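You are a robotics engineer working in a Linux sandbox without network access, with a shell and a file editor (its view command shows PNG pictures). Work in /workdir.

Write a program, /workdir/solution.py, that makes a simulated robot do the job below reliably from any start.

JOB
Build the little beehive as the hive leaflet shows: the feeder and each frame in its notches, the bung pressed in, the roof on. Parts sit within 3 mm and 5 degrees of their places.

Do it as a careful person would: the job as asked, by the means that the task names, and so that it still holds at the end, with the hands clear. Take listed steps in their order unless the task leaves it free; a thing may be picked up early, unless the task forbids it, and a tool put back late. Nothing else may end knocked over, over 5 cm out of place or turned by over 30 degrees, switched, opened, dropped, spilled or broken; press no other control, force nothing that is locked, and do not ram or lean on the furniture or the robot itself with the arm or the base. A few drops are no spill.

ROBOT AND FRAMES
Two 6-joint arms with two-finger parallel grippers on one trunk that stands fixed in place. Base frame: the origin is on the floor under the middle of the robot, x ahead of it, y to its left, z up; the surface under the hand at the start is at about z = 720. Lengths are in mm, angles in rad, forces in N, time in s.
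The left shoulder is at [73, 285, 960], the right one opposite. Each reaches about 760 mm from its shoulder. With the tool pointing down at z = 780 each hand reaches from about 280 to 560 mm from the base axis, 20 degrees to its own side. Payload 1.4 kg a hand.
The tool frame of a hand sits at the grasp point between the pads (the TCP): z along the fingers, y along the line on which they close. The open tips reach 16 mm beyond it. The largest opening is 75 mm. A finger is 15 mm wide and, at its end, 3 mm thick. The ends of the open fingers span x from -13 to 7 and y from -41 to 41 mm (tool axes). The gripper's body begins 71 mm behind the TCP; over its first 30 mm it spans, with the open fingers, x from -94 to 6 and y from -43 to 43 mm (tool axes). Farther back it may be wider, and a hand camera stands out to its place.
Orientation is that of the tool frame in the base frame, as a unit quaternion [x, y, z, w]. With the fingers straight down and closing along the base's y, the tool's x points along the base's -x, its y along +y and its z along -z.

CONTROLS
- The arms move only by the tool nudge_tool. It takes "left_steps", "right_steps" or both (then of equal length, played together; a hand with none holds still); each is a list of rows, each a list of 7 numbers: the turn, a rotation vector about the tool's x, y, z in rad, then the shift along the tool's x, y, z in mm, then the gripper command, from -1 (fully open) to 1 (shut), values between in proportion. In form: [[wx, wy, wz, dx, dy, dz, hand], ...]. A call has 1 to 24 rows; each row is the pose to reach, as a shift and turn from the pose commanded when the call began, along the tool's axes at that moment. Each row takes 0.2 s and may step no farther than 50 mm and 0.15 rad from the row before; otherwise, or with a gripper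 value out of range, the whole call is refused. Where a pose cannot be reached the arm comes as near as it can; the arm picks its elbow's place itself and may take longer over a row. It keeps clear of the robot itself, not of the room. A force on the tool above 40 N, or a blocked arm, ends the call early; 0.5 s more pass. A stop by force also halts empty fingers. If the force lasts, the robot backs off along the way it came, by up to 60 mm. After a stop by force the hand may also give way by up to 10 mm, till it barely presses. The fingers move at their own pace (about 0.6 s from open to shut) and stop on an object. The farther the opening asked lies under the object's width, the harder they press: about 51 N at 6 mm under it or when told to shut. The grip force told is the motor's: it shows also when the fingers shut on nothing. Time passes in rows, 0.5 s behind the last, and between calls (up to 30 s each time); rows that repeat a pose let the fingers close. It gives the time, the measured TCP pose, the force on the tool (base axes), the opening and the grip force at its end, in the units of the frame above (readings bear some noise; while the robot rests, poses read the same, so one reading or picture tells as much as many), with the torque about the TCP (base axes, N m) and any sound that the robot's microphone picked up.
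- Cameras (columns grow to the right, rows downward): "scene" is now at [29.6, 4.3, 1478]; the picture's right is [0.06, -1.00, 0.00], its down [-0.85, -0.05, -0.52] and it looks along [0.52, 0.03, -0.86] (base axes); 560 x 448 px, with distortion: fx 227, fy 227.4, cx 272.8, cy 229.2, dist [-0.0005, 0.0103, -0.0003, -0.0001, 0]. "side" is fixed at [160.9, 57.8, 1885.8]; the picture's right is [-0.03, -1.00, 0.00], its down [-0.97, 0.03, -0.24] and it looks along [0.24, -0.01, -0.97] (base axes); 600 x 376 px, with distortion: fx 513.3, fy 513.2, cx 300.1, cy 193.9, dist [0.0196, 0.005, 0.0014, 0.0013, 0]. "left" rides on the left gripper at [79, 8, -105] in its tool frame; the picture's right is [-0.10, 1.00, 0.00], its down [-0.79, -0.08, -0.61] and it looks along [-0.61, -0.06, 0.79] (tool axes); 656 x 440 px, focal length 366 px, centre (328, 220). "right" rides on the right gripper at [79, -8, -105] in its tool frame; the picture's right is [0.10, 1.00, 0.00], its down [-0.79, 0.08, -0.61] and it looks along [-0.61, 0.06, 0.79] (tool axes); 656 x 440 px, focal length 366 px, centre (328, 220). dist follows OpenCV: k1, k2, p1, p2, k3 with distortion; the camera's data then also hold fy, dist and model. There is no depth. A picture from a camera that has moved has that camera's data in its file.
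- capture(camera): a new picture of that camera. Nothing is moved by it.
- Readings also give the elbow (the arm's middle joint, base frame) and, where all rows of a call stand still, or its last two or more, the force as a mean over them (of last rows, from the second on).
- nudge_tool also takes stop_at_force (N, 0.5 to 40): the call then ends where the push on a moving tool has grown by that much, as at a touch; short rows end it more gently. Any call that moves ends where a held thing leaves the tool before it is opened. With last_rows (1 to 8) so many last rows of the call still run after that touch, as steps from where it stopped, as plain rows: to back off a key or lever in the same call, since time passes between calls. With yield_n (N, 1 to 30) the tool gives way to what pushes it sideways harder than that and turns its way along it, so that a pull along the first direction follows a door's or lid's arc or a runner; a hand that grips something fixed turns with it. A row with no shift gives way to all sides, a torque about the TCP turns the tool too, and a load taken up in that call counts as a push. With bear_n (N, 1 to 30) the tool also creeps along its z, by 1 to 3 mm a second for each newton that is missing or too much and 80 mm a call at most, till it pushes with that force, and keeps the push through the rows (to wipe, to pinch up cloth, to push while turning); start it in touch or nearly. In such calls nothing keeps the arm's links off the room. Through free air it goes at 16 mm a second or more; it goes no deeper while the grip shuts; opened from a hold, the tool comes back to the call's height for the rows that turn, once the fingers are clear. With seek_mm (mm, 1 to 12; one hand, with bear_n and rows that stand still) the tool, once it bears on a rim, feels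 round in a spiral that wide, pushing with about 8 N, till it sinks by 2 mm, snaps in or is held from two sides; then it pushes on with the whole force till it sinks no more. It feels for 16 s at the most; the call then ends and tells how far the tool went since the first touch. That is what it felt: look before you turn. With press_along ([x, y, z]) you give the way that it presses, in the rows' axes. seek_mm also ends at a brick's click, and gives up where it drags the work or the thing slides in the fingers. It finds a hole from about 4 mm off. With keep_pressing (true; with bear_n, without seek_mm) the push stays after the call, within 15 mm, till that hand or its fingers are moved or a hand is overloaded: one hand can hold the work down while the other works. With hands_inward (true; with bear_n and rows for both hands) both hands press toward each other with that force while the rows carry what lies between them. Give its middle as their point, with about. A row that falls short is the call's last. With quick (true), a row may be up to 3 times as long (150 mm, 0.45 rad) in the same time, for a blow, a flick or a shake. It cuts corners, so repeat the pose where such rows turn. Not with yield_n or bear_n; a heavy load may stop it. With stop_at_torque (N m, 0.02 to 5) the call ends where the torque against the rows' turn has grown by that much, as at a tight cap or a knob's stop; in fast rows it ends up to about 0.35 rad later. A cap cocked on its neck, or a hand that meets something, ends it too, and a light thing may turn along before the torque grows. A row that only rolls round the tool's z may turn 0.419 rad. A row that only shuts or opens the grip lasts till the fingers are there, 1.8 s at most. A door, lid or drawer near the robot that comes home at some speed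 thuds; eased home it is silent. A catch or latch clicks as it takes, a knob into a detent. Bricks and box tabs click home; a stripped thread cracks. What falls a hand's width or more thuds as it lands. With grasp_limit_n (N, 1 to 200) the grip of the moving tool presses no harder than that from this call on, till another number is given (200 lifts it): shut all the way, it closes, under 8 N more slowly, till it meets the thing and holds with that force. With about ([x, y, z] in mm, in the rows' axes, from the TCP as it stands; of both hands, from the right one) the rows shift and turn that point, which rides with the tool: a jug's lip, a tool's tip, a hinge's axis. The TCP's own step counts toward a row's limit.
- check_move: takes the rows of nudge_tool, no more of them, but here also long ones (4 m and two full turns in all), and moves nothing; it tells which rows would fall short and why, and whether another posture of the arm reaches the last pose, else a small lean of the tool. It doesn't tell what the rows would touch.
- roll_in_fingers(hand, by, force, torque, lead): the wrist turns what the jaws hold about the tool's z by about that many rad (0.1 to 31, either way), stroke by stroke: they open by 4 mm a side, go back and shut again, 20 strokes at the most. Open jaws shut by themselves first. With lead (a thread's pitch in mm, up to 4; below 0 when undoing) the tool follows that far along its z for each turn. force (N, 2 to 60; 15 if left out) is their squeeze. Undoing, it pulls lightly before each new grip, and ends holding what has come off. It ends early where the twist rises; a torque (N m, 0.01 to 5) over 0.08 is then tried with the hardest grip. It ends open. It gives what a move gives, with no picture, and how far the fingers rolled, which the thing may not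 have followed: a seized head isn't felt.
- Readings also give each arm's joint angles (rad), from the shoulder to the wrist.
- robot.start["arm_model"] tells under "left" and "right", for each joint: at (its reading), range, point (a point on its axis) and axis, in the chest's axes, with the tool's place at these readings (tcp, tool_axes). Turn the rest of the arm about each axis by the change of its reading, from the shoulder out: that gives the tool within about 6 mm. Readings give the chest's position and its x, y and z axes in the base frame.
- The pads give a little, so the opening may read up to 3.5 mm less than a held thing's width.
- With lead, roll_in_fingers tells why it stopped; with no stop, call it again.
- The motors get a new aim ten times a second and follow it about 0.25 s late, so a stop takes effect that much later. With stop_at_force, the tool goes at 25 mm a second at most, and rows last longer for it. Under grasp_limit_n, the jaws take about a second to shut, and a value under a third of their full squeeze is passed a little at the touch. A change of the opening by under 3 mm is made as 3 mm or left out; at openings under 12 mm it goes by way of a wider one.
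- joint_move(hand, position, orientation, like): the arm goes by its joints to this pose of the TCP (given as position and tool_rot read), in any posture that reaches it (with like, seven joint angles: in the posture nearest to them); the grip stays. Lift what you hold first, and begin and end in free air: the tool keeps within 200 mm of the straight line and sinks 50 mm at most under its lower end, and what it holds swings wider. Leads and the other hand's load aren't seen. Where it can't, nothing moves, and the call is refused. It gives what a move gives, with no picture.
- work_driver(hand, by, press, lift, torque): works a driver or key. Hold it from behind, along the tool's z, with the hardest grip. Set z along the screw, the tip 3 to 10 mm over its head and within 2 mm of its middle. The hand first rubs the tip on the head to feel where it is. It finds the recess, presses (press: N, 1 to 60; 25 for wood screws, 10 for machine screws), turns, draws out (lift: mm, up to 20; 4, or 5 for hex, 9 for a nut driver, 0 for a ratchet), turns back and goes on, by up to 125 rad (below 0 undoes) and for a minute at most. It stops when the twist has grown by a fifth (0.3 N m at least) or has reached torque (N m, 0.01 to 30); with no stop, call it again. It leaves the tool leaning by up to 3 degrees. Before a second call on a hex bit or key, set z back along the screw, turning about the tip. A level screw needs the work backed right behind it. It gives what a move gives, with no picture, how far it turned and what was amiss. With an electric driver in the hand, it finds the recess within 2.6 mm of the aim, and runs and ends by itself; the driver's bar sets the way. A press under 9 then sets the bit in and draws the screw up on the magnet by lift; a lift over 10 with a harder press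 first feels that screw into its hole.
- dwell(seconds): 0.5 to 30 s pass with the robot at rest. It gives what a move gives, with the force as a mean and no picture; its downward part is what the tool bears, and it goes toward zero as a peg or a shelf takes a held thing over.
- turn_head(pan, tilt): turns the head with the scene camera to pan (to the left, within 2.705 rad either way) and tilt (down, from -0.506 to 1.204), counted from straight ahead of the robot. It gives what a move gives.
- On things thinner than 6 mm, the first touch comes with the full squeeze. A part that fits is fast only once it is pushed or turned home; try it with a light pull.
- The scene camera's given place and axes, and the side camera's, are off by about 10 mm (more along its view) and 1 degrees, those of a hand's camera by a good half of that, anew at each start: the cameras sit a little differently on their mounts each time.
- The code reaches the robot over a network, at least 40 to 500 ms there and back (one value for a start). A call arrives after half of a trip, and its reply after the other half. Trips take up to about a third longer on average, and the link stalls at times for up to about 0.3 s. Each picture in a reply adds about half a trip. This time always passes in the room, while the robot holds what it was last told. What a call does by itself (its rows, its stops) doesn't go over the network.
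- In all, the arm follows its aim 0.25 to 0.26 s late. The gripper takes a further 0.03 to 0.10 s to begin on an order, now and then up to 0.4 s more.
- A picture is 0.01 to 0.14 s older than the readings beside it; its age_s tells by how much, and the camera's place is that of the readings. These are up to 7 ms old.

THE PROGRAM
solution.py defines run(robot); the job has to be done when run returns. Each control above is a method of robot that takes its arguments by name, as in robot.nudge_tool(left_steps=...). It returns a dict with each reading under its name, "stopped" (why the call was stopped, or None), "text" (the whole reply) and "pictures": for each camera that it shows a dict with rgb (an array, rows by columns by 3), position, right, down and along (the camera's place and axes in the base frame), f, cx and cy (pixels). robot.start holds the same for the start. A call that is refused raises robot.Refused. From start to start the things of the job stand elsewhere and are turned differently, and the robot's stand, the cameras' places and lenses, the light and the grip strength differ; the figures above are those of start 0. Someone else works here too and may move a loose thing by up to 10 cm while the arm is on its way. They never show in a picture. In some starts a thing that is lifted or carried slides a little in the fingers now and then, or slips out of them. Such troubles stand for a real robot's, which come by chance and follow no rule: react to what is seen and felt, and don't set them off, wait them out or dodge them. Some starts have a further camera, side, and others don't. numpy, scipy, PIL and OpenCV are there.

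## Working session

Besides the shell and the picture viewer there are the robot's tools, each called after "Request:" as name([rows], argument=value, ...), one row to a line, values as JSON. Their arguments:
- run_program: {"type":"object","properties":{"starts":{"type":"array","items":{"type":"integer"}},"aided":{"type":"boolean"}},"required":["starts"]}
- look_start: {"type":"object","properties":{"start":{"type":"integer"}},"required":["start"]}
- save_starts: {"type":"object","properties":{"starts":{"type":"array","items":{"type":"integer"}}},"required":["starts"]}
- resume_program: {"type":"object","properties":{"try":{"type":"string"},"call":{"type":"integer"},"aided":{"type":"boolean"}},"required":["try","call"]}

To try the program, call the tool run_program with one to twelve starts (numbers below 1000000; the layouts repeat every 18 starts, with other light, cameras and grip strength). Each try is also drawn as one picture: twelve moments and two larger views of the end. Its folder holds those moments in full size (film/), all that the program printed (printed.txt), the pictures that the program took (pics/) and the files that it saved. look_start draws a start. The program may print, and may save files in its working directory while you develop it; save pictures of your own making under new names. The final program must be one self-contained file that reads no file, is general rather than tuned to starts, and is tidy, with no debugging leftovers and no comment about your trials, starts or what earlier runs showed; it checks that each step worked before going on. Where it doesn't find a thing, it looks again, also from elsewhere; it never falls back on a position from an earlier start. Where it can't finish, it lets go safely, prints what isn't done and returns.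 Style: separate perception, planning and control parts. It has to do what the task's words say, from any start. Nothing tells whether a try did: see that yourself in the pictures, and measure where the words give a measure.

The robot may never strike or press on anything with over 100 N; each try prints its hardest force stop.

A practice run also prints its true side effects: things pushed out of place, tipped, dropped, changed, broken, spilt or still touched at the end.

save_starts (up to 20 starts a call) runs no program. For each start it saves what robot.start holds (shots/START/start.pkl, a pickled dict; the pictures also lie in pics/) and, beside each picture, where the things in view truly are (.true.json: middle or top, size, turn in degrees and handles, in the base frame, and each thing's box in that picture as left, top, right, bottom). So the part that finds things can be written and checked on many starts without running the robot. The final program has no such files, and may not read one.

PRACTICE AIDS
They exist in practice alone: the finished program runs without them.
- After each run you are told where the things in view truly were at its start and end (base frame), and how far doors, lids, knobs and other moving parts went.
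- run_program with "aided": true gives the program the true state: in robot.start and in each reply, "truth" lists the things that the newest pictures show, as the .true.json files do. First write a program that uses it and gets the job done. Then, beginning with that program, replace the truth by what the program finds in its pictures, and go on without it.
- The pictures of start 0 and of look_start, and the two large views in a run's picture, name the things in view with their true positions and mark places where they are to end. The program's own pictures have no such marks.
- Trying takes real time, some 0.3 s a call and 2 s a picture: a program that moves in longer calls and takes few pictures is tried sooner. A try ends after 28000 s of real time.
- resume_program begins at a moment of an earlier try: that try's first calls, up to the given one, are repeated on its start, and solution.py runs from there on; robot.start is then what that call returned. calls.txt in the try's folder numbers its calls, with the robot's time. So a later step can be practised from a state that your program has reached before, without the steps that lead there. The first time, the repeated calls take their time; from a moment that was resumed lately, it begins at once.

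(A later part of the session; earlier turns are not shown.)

```bash
cd /workdir && ls && wc -l src/*.py && cat build.sh && cat dev_rec.py && cat v/flag.py && cat v/ps.txt | head -20
```

```text
__pycache__
build.sh
crop.py
dev.py
dev2.py
dev_id.py
dev_rec.py
dev_survey.py
kin0.py
lib.py
lib0.py
lib1.py
m1.py
m2.py
m3.py
m4.py
m5.py
m_box.py
m_floor.py
m_rack.py
m_rest.py
mont.py
pics
runs
shots
solution.py
src
start0
t1.py
t2.py
t3.py
t4.py
t5.py
t6.py
t7.py
t8.py
tools_m.py
tr.py
truth.py
v
   211 src/a_geometry.py
   126 src/b_arm.py
   212 src/c_parts.py
   198 src/d_match.py
   189 src/e_world.py
   235 src/f_search.py
   122 src/g_space.py
   193 src/h_moves.py
    46 src/i_views.py
   108 src/j_arms.py
    59 src/k_eyes.py
   127 src/l_scout.py
   141 src/m_hands.py
    60 src/n_job.py
  2027 total
#!/bin/bash
# build.sh [dev files...] : solution.py from src/ plus development tails
cd /workdir; { first=1; for f in src/*.py "$@"; do [ $first = 1 ] || printf '\n\n'; first=0; cat $f; done; } > solution.py; python -m py_compile solution.py && wc -l solution.py
# ---- development only: records every picture with the belief before it, and logs the steps
import pickle, time as _time, resource, traceback
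_LOG=open('log.txt','w'); _N=[0]; _T0=_time.time(); _R=[None]
np.set_printoptions(precision=1,suppress=True,linewidth=200)
DEG=np.array([1,1,1,57.3,57.3,57.3])
def log(*a): print(*a,file=_LOG,flush=True)
_print=print
def print(*a): log('PRINT',*a); _print(*a)
class _Rec:
    def __init__(s,r): s.r=r; s.start=r.start; s.calls=0; s.t=0; s.Refused=r.Refused; _R[0]=s
    def capture(s,**k):
        s.calls+=1; s.last=s.r.capture(**k); return s.last
    def __getattr__(s,n):
        def f(**k):
            s.calls+=1; r=getattr(s.r,n)(**k); s.t=r.get('t',s.t)
            extra=[l for l in r['text'].split('\n') if not l.startswith(('t:','left','right','chest','head')) and l.strip()]
            if r.get('stopped') or extra: log('  NOTE',s.calls,r['stopped'],extra,r['left_force'],r['right_force'])
            return r
        return f
def _wrap(c,n,post):
    f=getattr(c,n)
    def g(self,*a,**k):
        r=f(self,*a,**k); post(self,r,*a,**k); return r
    setattr(c,n,g)
def _shot(self,p,hand):
    _N[0]+=1; r=self.robot.last; d=dict(r['pictures'][hand]); d['rgb']=cv2.imencode('.png',d['rgb'])[1]
    pickle.dump(dict(hand=hand,world=self.world.__dict__,data=d,truth=r.get('truth')),open('s%03d.pkl'%_N[0],'wb'))
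    log('shot',_N[0],hand,'call',self.robot.calls,'t %.0f real %.0f cpu %.0f mem %d'%(self.robot.t,_time.time()-_T0,_time.process_time(),resource.getrusage(0).ru_maxrss/1000))
_wrap(Eyes,'shoot',_shot)
_fit=fit_body; _M=[None]
def fit_body(p,b,T,*a,**k): m=_fit(p,b,T,*a,**k); _M[0]=(m,T); return m
_wrap(Eyes,'see',lambda s,r,h,p,n,*a: log('   see',n,r,'%.2f n%d'%(_M[0][0].score,_M[0][0].count),to_twist(inverse(_M[0][1])@_M[0][0].T)*DEG))
_wrap(Eyes,'spot',lambda s,r,h,p,n,*a: log('   spot',n,r))
_wrap(Scout,'sight',lambda s,R,n,*a: log('  sight',n,*['%.2f:%.0f(%d,%d,%d|%d/%d)'%(x.rating,x.weight,*apply(x.T,part_of(n).body.middle),yaw_of(x.T),tilt_of(x.T)) for x in R[:1]+[x for x in R if x.differs(R[0])][:2]]))
_wrap(Itinerary,'plan',lambda s,L: log('PLAN',s.name,L and ['%s%s w%d t%d'%(h[0],'~'*st.in_air,g.width,tilt_of(st.T@g.T@DOWN)) for h,g,st in L],'%.1f'%getattr(s,'cost',0)))
_wrap(Arms,'fingers',lambda s,r,h,w,**k: log('  fingers',h,w,s.world.width[h],s.reply[h+'_grasp_force'],s.reply[h+'_force']))
_wrap(Arms,'line_up',lambda s,r,h,T,b,P,*a: log('  line_up',r,np.array(s.stray(h,T,b,P)),'call',s.robot.calls))
_wrap(Arms,'go',lambda s,r,h,q,*a: log('  go',h,s.world.pose(h)[:3,3],'call',s.robot.calls))
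_mis=misfit
def misfit(w,n):
    r=_mis(w,n); T,C=w.relative(SEATS[n].base,n); log('  misfit',n,np.array(r),'sd',np.sqrt(np.diag(C))*DEG,T[:3,3]); return r
_run=run
def run(robot):
    try: _run(_Rec(robot))
    except Exception: log(traceback.format_exc()); raise
for _k in list(SEATS):
    if _k not in ('box','slide','feeder','frame 1'): del SEATS[_k]
  RSS CMD
12992 /process_api --firecracker-init --addr 0.0.0.0:2024 --max-ws-buffer-size 32768 --block-local-c
  RSS CMD
12992 /process_api --firecracker-init --addr 0.0.0.0:2024 --max-ws-buffer-size 32768 --block-local-c
```

```bash
cd /workdir && cat src/a_*.py src/b_*.py src/c_*.py
```

```text
import copy
import functools
import itertools

import cv2
import numpy as np
from scipy.sparse.csgraph import dijkstra
from scipy.spatial import ConvexHull
from scipy.spatial.transform import Rotation

# ======================================================================================
# Geometry: poses are 4 x 4 matrices in mm, bodies are unions of convex solids
# ======================================================================================

UP = np.array([0.0, 0.0, 1.0])


def pose(position=(0, 0, 0), rotation=None):
    T = np.eye(4)
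    T[:3, 3] = position
    if rotation is not None:
        T[:3, :3] = rotation
    return T


def turn(axis, degrees):
    return pose(rotation=Rotation.from_euler(axis, degrees, degrees=True).as_matrix())


def shift(x=0.0, y=0.0, z=0.0):
    return pose((x, y, z))


def inverse(T):
    out = np.zeros_like(T)
    out[..., :3, :3] = np.swapaxes(T[..., :3, :3], -1, -2)
    out[..., :3, 3] = -np.einsum("...ji,...j->...i", T[..., :3, :3], T[..., :3, 3])
    out[..., 3, 3] = 1
    return out


def apply(T, points):
    return points @ np.swapaxes(T[..., :3, :3], -1, -2) + (T[:3, 3] if T.ndim == 2 else T[..., None, :3, 3])


def from_twist(v):
    """Pose from a shift (mm) and a rotation vector (rad)."""
    return pose(v[:3], cv2.Rodrigues(np.array(v[3:6], float))[0])


def to_twist(T):
    return np.r_[T[:3, 3], Rotation.from_matrix(T[:3, :3]).as_rotvec()]


def skew(v):
    return np.array([[0, -v[2], v[1]], [v[2], 0, -v[0]], [-v[1], v[0], 0]])


def adjoint(T):
    """Maps a small twist in T's own axes to the axes that T is given in."""
    R = T[:3, :3]
    return np.block([[R, skew(T[:3, 3]) @ R], [np.zeros((3, 3)), R]])


def unit(v):
    return v / (np.linalg.norm(v, axis=-1, keepdims=True) + 1e-12)


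def yaw_of(T):
    return np.degrees(np.arctan2(T[1, 0] - T[0, 1], T[0, 0] + T[1, 1]))


def tilt_of(T):
    return np.degrees(np.arccos(np.clip(T[2, 2], -1, 1)))


def gap(A, B):
    """Distance (mm) and angle (degrees) between two poses."""
    v = to_twist(inverse(A) @ B)
    return np.linalg.norm(v[:3]), np.degrees(np.linalg.norm(v[3:]))


def blend(A, B, share):
    return A @ from_twist(to_twist(inverse(A) @ B) * share)


class Solid:
    """A convex solid. Its material tells which flush joints show as edges."""

    def __init__(self, corners, material="wood", smooth=False):
        hull = ConvexHull(np.array(corners, float))
        self.corners = hull.points[hull.vertices]
        self.material, self.smooth = material, smooth
        _, first = np.unique(hull.equations.round(4) + 0.0, axis=0, return_index=True)
        self.planes = hull.equations[first]
        self.edges = []
        for a, (face, others) in enumerate(zip(hull.simplices, hull.neighbors)):
            for k, b in enumerate(others):
                normals = hull.equations[[a, b], :3]
                if a < b and normals[0] @ normals[1] < 0.9999:
                    self.edges.append((*hull.points[np.delete(face, k)], *normals))

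    def depth(self, points):
        """Below zero inside; outside it is a lower bound of the distance."""
        return (points @ self.planes[:, :3].T + self.planes[:, 3]).max(-1)


def block(x, y, z, material="wood"):
    return Solid(list(itertools.product(x, y, z)), material)


def loft(*levels, material="wood"):
    """Hull of rectangles, each given as (x range, y range, z)."""
    return Solid([(a, b, z) for x, y, z in levels for a in x for b in y], material)


def lathe(*levels, material="wood", centre=(0, 0), sides=24):
    """Hull of circles, each given as (radius, z)."""
    angles = np.arange(sides) * 2 * np.pi / sides
    ring = np.c_[np.cos(angles), np.sin(angles)]
    return Solid([(*(centre + r * c), z) for r, z in levels for c in ring], material, smooth=True)


def moved(solids, T):
    return [Solid(apply(T, s.corners), s.material, s.smooth) for s in solids]


def span(a, b, side=1):
    return sorted((a * side, b * side))


class Body:
    """A union of convex solids, with points sampled along its visible edges."""

    def __init__(self, solids, spacing=4.0, lines=()):
        self.solids, self.spacing = solids, spacing
        self.corners = np.vstack([s.corners for s in solids])
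        self.low, self.high = self.corners.min(0), self.corners.max(0)
        self.middle = (self.low + self.high) / 2
        self.radius = np.linalg.norm(self.high - self.middle)
        most = max(len(s.planes) for s in solids)
        self.planes = np.stack([np.resize(s.planes, (most, 4)) for s in solids], 1)
        bounds = np.array([(s.corners.min(0), s.corners.max(0)) for s in solids])
        self.box_middles, self.box_halves = bounds.mean(1), (bounds[:, 1] - bounds[:, 0]) / 2
        self.lines = lines
        if spacing:
            self._sample_edges(spacing, lines)

    def _sample_edges(self, spacing, lines):
        rows = []
        edges = [(*e, s.smooth) for s in self.solids for e in s.edges] + [(*l, False) for l in lines]
        for number, (a, b, n1, n2, smooth) in enumerate(edges):
            a, b = np.array(a, float), np.array(b, float)
            length = np.linalg.norm(b - a)
            count = max(1, round(length / spacing))
            outline_only = smooth and np.dot(n1, n2) > 0.9
            if length > 1.5:
                for t in (np.arange(count) + 0.5) / count:
                    rows.append([*(a + t * (b - a)), *unit(b - a), *n1, *n2, outline_only, number,
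                                 number >= len(edges) - len(lines)])
        rows = np.array(rows, float)
        rows = rows[np.sort(np.unique(rows[:, :3].round(1), axis=0, return_index=True)[1])]
        points, along, n1 = rows[:, :3], rows[:, 3:6], rows[:, 6:9]
        angles = (np.arange(24) + 0.5) * np.pi / 12
        ring = points[:, None] + 0.2 * (np.cos(angles)[:, None] * n1[:, None]
                                        + np.sin(angles)[:, None] * np.cross(along, n1)[:, None])
        inside = np.array([s.depth(ring) < 0 for s in self.solids])
        filled = inside.any(0).sum(1)
        materials = sum(inside[[s.material == m for s in self.solids]].any((0, 2)).astype(int)
                        for m in {s.material for s in self.solids})
        keep = (filled < 24) & ((filled != 12) | (materials > 1) | (rows[:, 12] > 0)) | (rows[:, 14] > 0)
        rows = rows[keep]
        self.points, self.along = rows[:, :3], rows[:, 3:6]
        self.normals = rows[:, 6:12].reshape(-1, 2, 3)
        self.outline_only, self.edge = rows[:, 12] > 0, rows[:, 13].astype(int)

    def keep_edges(self, keep):
        for name in ("points", "along", "normals", "outline_only", "edge"):
            setattr(self, name, getattr(self, name)[keep])

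    def distance(self, points, limit):
        """Distance of points from the solids' bounding boxes (below zero inside), no more than limit."""
        out = np.array(np.broadcast_to(limit, len(points)), float)
        near = np.flatnonzero((np.abs(points - self.middle) - (self.high - self.middle)).max(1) < out)
        over = np.abs(points[near, None] - self.box_middles) - self.box_halves
        outside = np.sqrt((np.maximum(over, 0) ** 2).sum(2)) + np.minimum(over.max(2), 0)
        out[near] = np.minimum(out[near], outside.min(1))
        return out

    def hides(self, points, eye, grow=-0.05, start=0.4):
        """Which of the points the body hides from the eye (all in the body's axes)."""
        rays = eye - points
        length = np.linalg.norm(rays, axis=1)
        rays = rays / length[:, None]
        hidden = np.zeros(len(points), bool)
        with np.errstate(divide="ignore", invalid="ignore"):
            t = (np.array([self.low - grow, self.high + grow])[:, None] - points) / rays
        near = np.maximum(t.min(0).max(1), start) < np.minimum(t.max(0).min(1), length)
        height = self.planes[..., :3] @ points[near].T + self.planes[..., 3:] - grow
        rate = self.planes[..., :3] @ rays[near].T
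        t = -height / np.where(np.abs(rate) < 1e-9, 1e-9, rate)
        enter = np.where(rate <= -1e-9, t, start).max(0)
        leave = np.where(rate > -1e-9, t, np.inf).min(0)
        hidden[near] = (np.maximum(enter, start) < np.minimum(leave, length[near])).any(0)
        return hidden

    def visible(self, eye):
        """Indices of the edge points seen from the eye, given in the body's axes."""
        facing = np.einsum("nkj,nj->nk", self.normals, eye - self.points) > 0
        index = np.flatnonzero(~self.outline_only | (facing[:, 0] != facing[:, 1]))
        return index[~self.hides(self.points[index], eye)]
# ======================================================================================
# The robot: kinematics and shape
# ======================================================================================

SIDE = {"left": 1, "right": -1}
OTHER = {"left": "right", "right": "left"}
DOWN = pose(rotation=np.diag([-1.0, 1.0, -1.0]))
OPEN_WIDTH = 75.0
JOINT_LOW = np.array([-1.9, -1.536, 0.44, -1.536, -1.42, -2.059])
JOINT_HIGH = np.array([1.9, 2.059, 3.054, 1.536, 1.42, 2.059])
JOINT_AXES = (2, 1, 1, 1, 0, 2)
UPPER_ARM, FOREARM, WRIST = 264.0, np.array([-60.0, 0.0, 245.0]), 74.0
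TCP_OFFSET = np.array([44.0, 0.0, 166.3])
CAMERA_MOUNT = {"left": from_twist(np.r_[79.1, 7.6, -105.0, np.radians([-28.43, -31.35, 91.74])]),
                "right": from_twist(np.r_[79.0, -8.0, -104.3, np.radians([-30.58, -27.72, 81.09])])}


def shoulder(hand):
    return shift(60, 300 * SIDE[hand], 960)


def hinge(axis, angle):
    T = np.zeros(np.shape(angle) + (4, 4))
    i, j = (axis + 1) % 3, (axis + 2) % 3
    T[..., axis, axis] = T[..., 3, 3] = 1
    T[..., i, i] = T[..., j, j] = np.cos(angle)
    T[..., j, i] = np.sin(angle)
    T[..., i, j] = -np.sin(angle)
    return T


LINK_STEPS = (pose(), shift(x=20), shift(z=UPPER_ARM), pose(FOREARM) @ turn("y", 180), shift(z=-WRIST), pose())


def link_poses(base, q):
    """Poses of the six links and of the tool, for any number of postures."""
    poses = [base]
    for k, (step, axis) in enumerate(zip(LINK_STEPS, JOINT_AXES)):
        poses.append(poses[-1] @ step @ hinge(axis, q[..., k]))
    return np.stack(poses[1:] + [poses[-1] @ DOWN @ pose(TCP_OFFSET)], -3)


def joint_angles(base, tool):
    """Elbow-up postures for tool poses; a pose out of reach gets a straight elbow, which is out of range."""
    wrist = inverse(base) @ tool @ pose(-TCP_OFFSET) @ DOWN
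    x, y, z = (wrist[..., k, 3] for k in range(3))
    heading = np.arctan2(y, x)
    M = hinge(2, -heading) @ wrist
    pitch = np.arctan2(M[..., 0, 2], M[..., 2, 2])
    out, up = np.hypot(x, y) - 20 + WRIST * np.sin(pitch), z + WRIST * np.cos(pitch)
    reach, forearm = np.hypot(out, up), np.linalg.norm(FOREARM)
    bend = np.arccos(np.clip((reach ** 2 - UPPER_ARM ** 2 - forearm ** 2) / (2 * UPPER_ARM * forearm), -1, 1))
    lean = np.arctan2(out, up) - np.arctan2(forearm * np.sin(bend), UPPER_ARM + forearm * np.cos(bend))
    elbow = bend + np.arctan2(-FOREARM[0], FOREARM[2])
    return np.stack([heading, lean, elbow, pitch - lean - elbow + np.pi, np.arcsin(np.clip(-M[..., 1, 2], -1, 1)),
                     np.arctan2(M[..., 1, 0], M[..., 1, 1])], -1)


def joint_margin(q):
    return np.minimum(q - JOINT_LOW, JOINT_HIGH - q).min(-1)


def gravity_torques(poses, load=0.0, load_at=(0, 0, 0)):
    """Torques (N m) that the weight of the links and of a load (kg, in tool axes) puts on the joints."""
    links = np.array([1, 2, 3, 4, 6, 6])
    centres = np.array([(0, 0, 132), FOREARM / 2, (0, 0, -37), (0, 0, 0), (-35, 0, -100), load_at], float)
    weights = 9.81e-3 * np.array([1.3, 1.0, 0.45, 0.4, 0.6, load]) * (links >= np.arange(6)[:, None])
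    levers = weights @ apply(poses[links], centres[:, None])[:, 0] - weights.sum(1)[:, None] * poses[:6, :3, 3]
    axes = poses[np.arange(6), :3, JOINT_AXES]
    return levers[:, 0] * axes[:, 1] - levers[:, 1] * axes[:, 0]


# A finger's sections from tip to root: z, back and front in x, thickness.
FINGER = np.array([(15.8, -5.4, 5.3, 2.74), (3.2, -16.9, 5.9, 4.47), (-13.0, -27.6, 6.7, 6.7), (-53.8, -54.7, 8.4, 21.9)])
FINGER_LEVELS = (15.8, 11, 6, 1, -5, -13, -21, -30, -42, -53.8)
# Rounded bars of the arm: link (6 is the tool), the two ends, radius.
ARM_BARS = ((1, (0, 0, 110), (0, 0, 264), 46), (2, (0, 0, 0), (-60, 0, 60), 46), (2, (-60, 0, 60), (-60, 0, 245), 42),
            (3, (0, 0, 0), (0, 0, -74), 42), (3, (0, 0, -74), (70, 0, -74), 36),
            (6, (-44, 0, -115), (-44, 0, -190), 33), (6, (-83, 0, -100), (-83, 0, -105), 17),
            (6, (-16, 0, -128), (75, 0, -128), 11), (6, (85, -8, -122), (85, 8, -122), 19))


def finger_section(z):
    return [np.interp(-z, -FINGER[:, 0], FINGER[:, k]) for k in (1, 2, 3)]


def finger_solids(width, levels):
    sections = [(z, *finger_section(z)) for z in levels]
    return [loft(*[((back, front), span(width / 2, width / 2 + thick, side), z) for z, back, front, thick in pair])
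            for side in (1, -1) for pair in zip(sections, sections[1:])]


@functools.lru_cache(maxsize=None)
def finger_outline(width):
    """The fingers as their own camera sees them."""
    body = Body(finger_solids(width, FINGER[:, 0]), 1.5)
    x, y, z = body.points.T
    joint = np.isclose(z[:, None], FINGER[1:, 0]).any(1)
    body.keep_edges((z > -50) & ~joint & ~((np.abs(y) < width / 2 + 0.01) & (x > 3) & (z < 15.7)))
    body.outline_only[:] = True
    return body


@functools.lru_cache(maxsize=None)
def gripper_body(width):
    roots = [block((-98, 8), span(width / 2, width / 2 + 23, side), (-70, -54)) for side in (1, -1)]
    return Body(finger_solids(width, FINGER_LEVELS) + roots + [block((-98, 8), (-43, 43), (-95, -62))], 0)


LINK_BODIES = [(link, Body([block(*np.c_[np.minimum(a, b) - 0.9 * r, np.maximum(a, b) + 0.9 * r])], 0))
               for link, a, b, r in ARM_BARS]


@functools.lru_cache(maxsize=None)
def arm_balls(width):
    """Balls that fill an arm: rows of link, centre and radius."""
    balls = [(link, *centre, r) for link, a, b, r in ARM_BARS
             for centre in np.linspace(a, b, 2 + int(np.linalg.norm(np.subtract(a, b)) / r))]
    balls += [(6, x, y, -80, 17) for x in np.linspace(-85, -5, 5) for y in (-30, 0, 30)]
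    for side in (1, -1):
        balls += [(6, x, side * (width / 2 + 11), -64, 13) for x in np.linspace(-88, -2, 7)]
        for z in FINGER_LEVELS:
            back, front, thick = finger_section(z)
            balls += [(6, x, side * (width / 2 + y), z, 0) for y in (0, thick)
                      for x in np.linspace(back, front, 2 + int((front - back) / 13))]
    return np.array(balls)
# ======================================================================================
# The parts: shapes, ways to grip them, ways they can lie. Axes: x away from the robot,
# y along the hive to the left, z up, as the part sits in the finished hive.
# ======================================================================================

TABLE, BOARD = 720.0, 730.0
NOTCHES = 85.0 - 34 * np.arange(6)
DECK, LEDGE, BOX_HEIGHT, RACK_LEDGE = 30.0, 92.0, 105.0, 76.0
CROWN_THICKNESS, CROWN_HEIGHT, HOLE = 8.0, 26.0, (0.0, -85.0)
PLUG_LENGTH, ROOF_DEPTH = 9.7, 38.0
X, Y = np.array([1.0, 0.0, 0.0]), np.array([0.0, 1.0, 0.0])
BOTH = (1, -1)
HALF_TURN = (pose(), turn("z", 180))


class Grasp:
    """A tool pose in the part's axes, with the part's width there, the opening to come with, and how far
    before it the fingers may first meet the part."""

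    def __init__(self, T, width, opening, cost, depth=20.0):
        self.T, self.width, self.opening, self.cost, self.depth = T, width, opening, cost, depth


def pinches(tip, across, down, width, pitches, shifts=(0,), room=8.0, cost=0.0, shift_cost=0.02):
    """Grasps that close along `across`, with the fingertips as far `down` as the point `tip`."""
    grasps = []
    for sign, pitch, offset in itertools.product(BOTH, pitches, shifts):
        upright = pose(tip, np.c_[np.cross(sign * across, down), sign * across, down])
        s, c = np.sin(np.radians(pitch)), np.cos(np.radians(pitch))
        lowest = max(z * c + x * s for z, back, front, _ in FINGER[:2] for x in (back, front))
        T = upright @ shift(offset + 8 * s, 0, -lowest) @ turn("y", -pitch)
        grasps.append(Grasp(T, width, min(OPEN_WIDTH, width + 2 * room),
                            cost + (pitch / 60) ** 2 + shift_cost * abs(offset)))
    return grasps


class Part:
    def __init__(self, solids, mass=0.0, grasps=(), rests=(pose(),), alike=(pose(),), spacing=4.0, lines=(),
                 wobble=3.0, lookalikes=()):
        self.body = Body(solids, spacing, lines)
        self.mass, self.grasps, self.alike, self.wobble = mass, list(grasps), alike, wobble
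        self.lookalikes = lookalikes
        self.rests = [shift(z=-apply(T, self.body.corners)[:, 2].min()) @ T for T in rests]
        skin, self.patches = [], []
        for solid, middle, half in zip(solids, self.body.box_middles, self.body.box_halves):
            grid = np.array(list(itertools.product(*[np.linspace(-1, 1, 2 + int(h / 10)) for h in half])))
            skin.append(middle + half * grid[np.abs(grid).max(1) == 1])
            for axis, side, a, b in itertools.product(range(3), BOTH, (-0.6, 0, 0.6), (-0.5, 0.5)):
                if solid.material in COLOURS and np.prod(half) / half[axis] > 100:
                    point = middle + half * np.roll([side, a, b], axis) + 0.2 * side * np.eye(3)[axis]
                    self.patches.append((point, solid.material))
        skin = np.vstack(skin)
        self.skin = skin[np.unique((skin / 7).round(), axis=0, return_index=True)[1]]


COLOURS = ("paint", "metal", "comb")


def tooth(x, y, z, material):
    """One of the bevelled teeth between two notches."""
    return loft((x, (y - 7.25, y + 7.25), z), (x, (y - 7.25, y + 7.25), z + 4.8), (x, (y - 4.4, y + 4.4), z + 9.1),
                material=material)


def make_floor():
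    def rim(x, y, top_x, top_y):
        return loft((x, y, DECK), (x, y, 33.6), (top_x, top_y, 38))

    long = (-123.1, 123.1)
    solids = [block((-77.6, 77.6), (-130.5, 130.5), (20.5, DECK)), rim((67.5, 77.5), long, (70.2, 77.5), long),
              block((-115.7, -77.7), (-59.6, 59.6), (18.8, 28.5), "landing")]
    for s in BOTH:
        solids += [rim((-77.5, 77.5), span(123.1, 133, s), (-77.5, 77.5), span(125.8, 133, s)),
                   rim((-77.5, -67.5), span(49.9, 123.1, s), (-77.5, -70.2), span(49.9, 123.1, s)),
                   block((-76.9, 76.9), span(83.6, 113.5, s), (0, 20.5))]
    return Part(solids, wobble=0.1, lookalikes=HALF_TURN[1:])


def make_box():
    inner, top = (-108.3, 108.3), BOX_HEIGHT
    solids = [block((52.6, 66.5), inner, (0, LEDGE), "paint"), block((-66.5, -52.6), inner, (12, LEDGE), "paint"),
              block((-66.8, -66.5), (-96, -66), (46.5, 76.5), "paper")]
    grasps = []
    for s in BOTH:
        post, plate = span(34.2, 43.2, s), span(27.2, 43.2, s)
        solids += [block((-66.5, 66.5), span(108.3, 122, s), (0, top), "paint"),
                   block(span(60.6, 66.5, s), inner, (LEDGE, top), "paint"),
                   block((-66.5, -52.6), span(25, 108.3, s), (0, 12), "paint"),
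                   loft(((-72, -66.5), post, 0), ((-72, -66.5), post, 40), ((-72, -66.5), span(35.7, 41.7, s), 44.6),
                        material="tin"),
                   loft(((-74.5, -72), plate, 0), ((-74.5, -72), plate, 39), ((-74.5, -73.5), plate, 44.7),
                        material="tin")]
        solids += [tooth(span(52.6, 60.6, s), 34 * k, LEDGE, "tin") for k in range(-3, 4)]
        grasps += pinches((59.55 * s, 0, 60), X, -UP, 13.9, range(-24, 49, 12), (0, -15, 15), room=14, shift_cost=0.04)
        grasps += pinches((0, 115.15 * s, 60), Y, -UP, 13.7, range(0, 49, 12), room=14, cost=2.0)
    return Part(solids, 0.35, grasps, lookalikes=HALF_TURN[1:])


def top_bar_grasps(body_width):
    """The grasps that frames and feeder share: by the bar, by the body, and by the ends of the bar."""
    grasps = pinches((0, 0, -9), Y, -UP, 18, range(-10, 71, 10), (0, 20, -20), room=4.5)
    grasps += pinches((0, 0, -48), Y, UP, body_width, (0, 30), cost=0.5)
    for s in BOTH:
        grasps += pinches((26 * s, 0, -42), Y, -s * X, body_width, (-30, 0, 30), cost=0.5)
    return grasps


def frame_solids():
    return [block((-59.3, 59.3), (-9, 9), (0, 10.3), "bar"), block((-41.4, 41.4), (-7.9, 7.9), (-70.3, -63.2)),
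            block((-41.4, 41.4), (-6, 6), (-63.2, 0), "comb"),
            *[block(span(41.4, 47.4, s), (-7.9, 7.9), (-70.3, 0)) for s in BOTH]]


def make_frame():
    grasps = top_bar_grasps(15.8)
    for s, end in itertools.product(BOTH, BOTH):
        grasps += pinches((56.5 * end, -5 * s, 5.15), UP, -s * Y, 10.3, (0,), room=6, cost=1.5)
    return Part(frame_solids(), 0.04, grasps, (pose(), turn("x", 90)), HALF_TURN, 3.0)


def make_feeder():
    solids = [block((-59.3, 59.3), (-9.1, 9.1), (0, 10.3)), block((-46.6, 46.6), (-11.6, 11.6), (-70.3, -15.5), "paint"),
              *[block(span(42, 45, s), (-7.7, 7.7), (-15.5, 0), "paint") for s in BOTH]]
    grasps = top_bar_grasps(23.2)
    for s in BOTH:
        grasps += pinches((0, -7 * s, 5.15), UP, -s * Y, 10.3, (-15, 0, 15, 30), (0, 15, -15), room=5, cost=0.7)
    label = [((40 * s, -9.1, 10.3), (40 * s, 9.1, 10.3), UP, UP) for s in BOTH]
    part = Part(solids, 0.05, grasps, (pose(), turn("x", 90)), HALF_TURN, 3.0, label)
    part.patches += [(np.array([x, 0, 10.5]), "paint") for x in np.linspace(-32, 32, 8)]
    return part


def rack_solids():
    solids = [block((-75, 225), (-200, 110), (-10, 0), "board"), block((-67.2, 9.6), (-156.2, -150.6), (0, 20.3)),
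              block((-67.2, 9.6), (-167.3, -161.3), (0, 20.3))]
    for s in BOTH:
        x = span(52.2, 62.5, s)
        solids += [block(x, (-106.5, 106.5), (65.7, RACK_LEDGE), "rail")]
        solids += [tooth(x, y, RACK_LEDGE, "wood") for y in (-101.5, -68, -34, 0, 34, 68, 101.5)]
        solids += [block(span(53.4, 62, s), span(98.6, 107, t), (0, 65.7)) for t in BOTH]
    return solids


def make_full_rack():
    solids = rack_solids()[1:]
    for y in NOTCHES[:5]:
        solids += moved(frame_solids(), shift(0, y, RACK_LEDGE))
    return Part(solids, wobble=0.2, lookalikes=[shift(0, 34) @ turn("z", 180)])


def make_slide():
    plate = (0, 4)
    solids = [loft((plate, (-30.5, 30.5), 0), (plate, (-33, 33), 2.5), (plate, (-33, 33), 76), material="metal"),
              block((-20, 0), (-9, 9), (57, 75))]
    grasps = pinches((-2.5, 0, 66), Y, X, 18, range(-60, 61, 15), room=9)
    grasps += pinches((-2.5, 0, 66), UP, X, 18, (-30, 0, 30), room=9, cost=0.5)
    for z, cost in ((28, 0.3), (38, 0.0), (50, 0.2), (62, 0.5)):
        grasps += pinches((-6, 0, z), Y, -X, 66, range(-45, 61, 15), cost=cost)
    rests = (turn("y", -71), turn("y", -90), turn("y", 90))
    turned = [shift(2, 0, 38) @ T @ shift(-2, 0, -38) for T in (turn("x", 180), turn("y", 180), turn("z", 180))]
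    return Part(solids, 0.06, grasps, rests, spacing=2.0, wobble=9.0, lookalikes=turned)


def make_crown():
    t = CROWN_THICKNESS
    solids = [block((-66.5, 66.5), (-122, 122), (0, t), "ply"),
              *[block((-65, 65), (y - 6.7, y + 6.7), (t, CROWN_HEIGHT)) for y in (-114.5, 0, 114.5)]]
    angles = np.linspace(0, 2 * np.pi, 25)
    ring = np.c_[HOLE[0] + 12.5 * np.cos(angles), HOLE[1] + 12.5 * np.sin(angles), np.full(25, t)]
    grasps = pinches((0, 0, t + 2.5), Y, -UP, 13.4, range(-30, 61, 10), (0, 15, -15), room=12)
    return Part(solids, 0.15, grasps, lines=[(a, b, UP, UP) for a, b in zip(ring, ring[1:])], lookalikes=HALF_TURN[1:])


def make_bung():
    solids = [lathe((16, PLUG_LENGTH), (16, 23)), lathe((10, 0), (12.5, 3), (12.5, PLUG_LENGTH))]
    turns = [turn("z", a) for a in range(0, 360, 15)]
    grasps = [grasp for T in turns[:12] for grasp in pinches((0, 0, 11.5), T[:3, 1], -UP, 32, (0, 20, 35, 48), room=7)]
    return Part(solids, 0.005, grasps, alike=turns, spacing=2.0)


def make_roof():
    solids = [block((-76.5, 76.5), (-132, 132), (39, 46), "metal"), block((-75.5, 75.5), (-131, 131), (0, 39)),
              block((-7.1, 7.1), (-39, 39), (46, 65.5))]
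    grasps = pinches((0, 0, 48), X, -UP, 14.2, range(-35, 56, 5), (0, 12, -12, 22, -22), room=14, shift_cost=0.05)
    return Part(solids, 0.3, grasps, alike=HALF_TURN)


PARTS = {"floor": make_floor(), "box": make_box(), "slide": make_slide(), "feeder": make_feeder(),
         "frame": make_frame(), "crown": make_crown(), "bung": make_bung(), "roof": make_roof(),
         "rack": Part(rack_solids()), "stock": make_full_rack()}
FRAMES = [f"frame {k}" for k in range(1, 6)]


def part_of(name):
    return PARTS[name.split()[0]]


class Seat:
    """A part's place in the hive: on which part, how far above it the fit begins, and the play there."""

    def __init__(self, base, place, entry, play):
        self.base, self.place, self.entry, self.play = base, place, entry, play


# The steps of the leaflet, in their order.
SEATS = {"box": Seat("floor", shift(z=DECK), 11, 1.3),
         "slide": Seat("box", shift(x=-71.2), 48, 1.0),
         "feeder": Seat("box", shift(0, NOTCHES[5], LEDGE), 16, 1.0),
         **{name: Seat("box", shift(0, y, LEDGE), 16, 1.0) for name, y in zip(FRAMES, NOTCHES)},
         "crown": Seat("box", shift(z=BOX_HEIGHT), 3, 1.0),
         "bung": Seat("crown", shift(*HOLE, CROWN_THICKNESS - PLUG_LENGTH), 13, 1.0),
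         "roof": Seat("box", shift(z=BOX_HEIGHT + CROWN_HEIGHT - ROOF_DEPTH), ROOF_DEPTH + 3, 1.3)}
```

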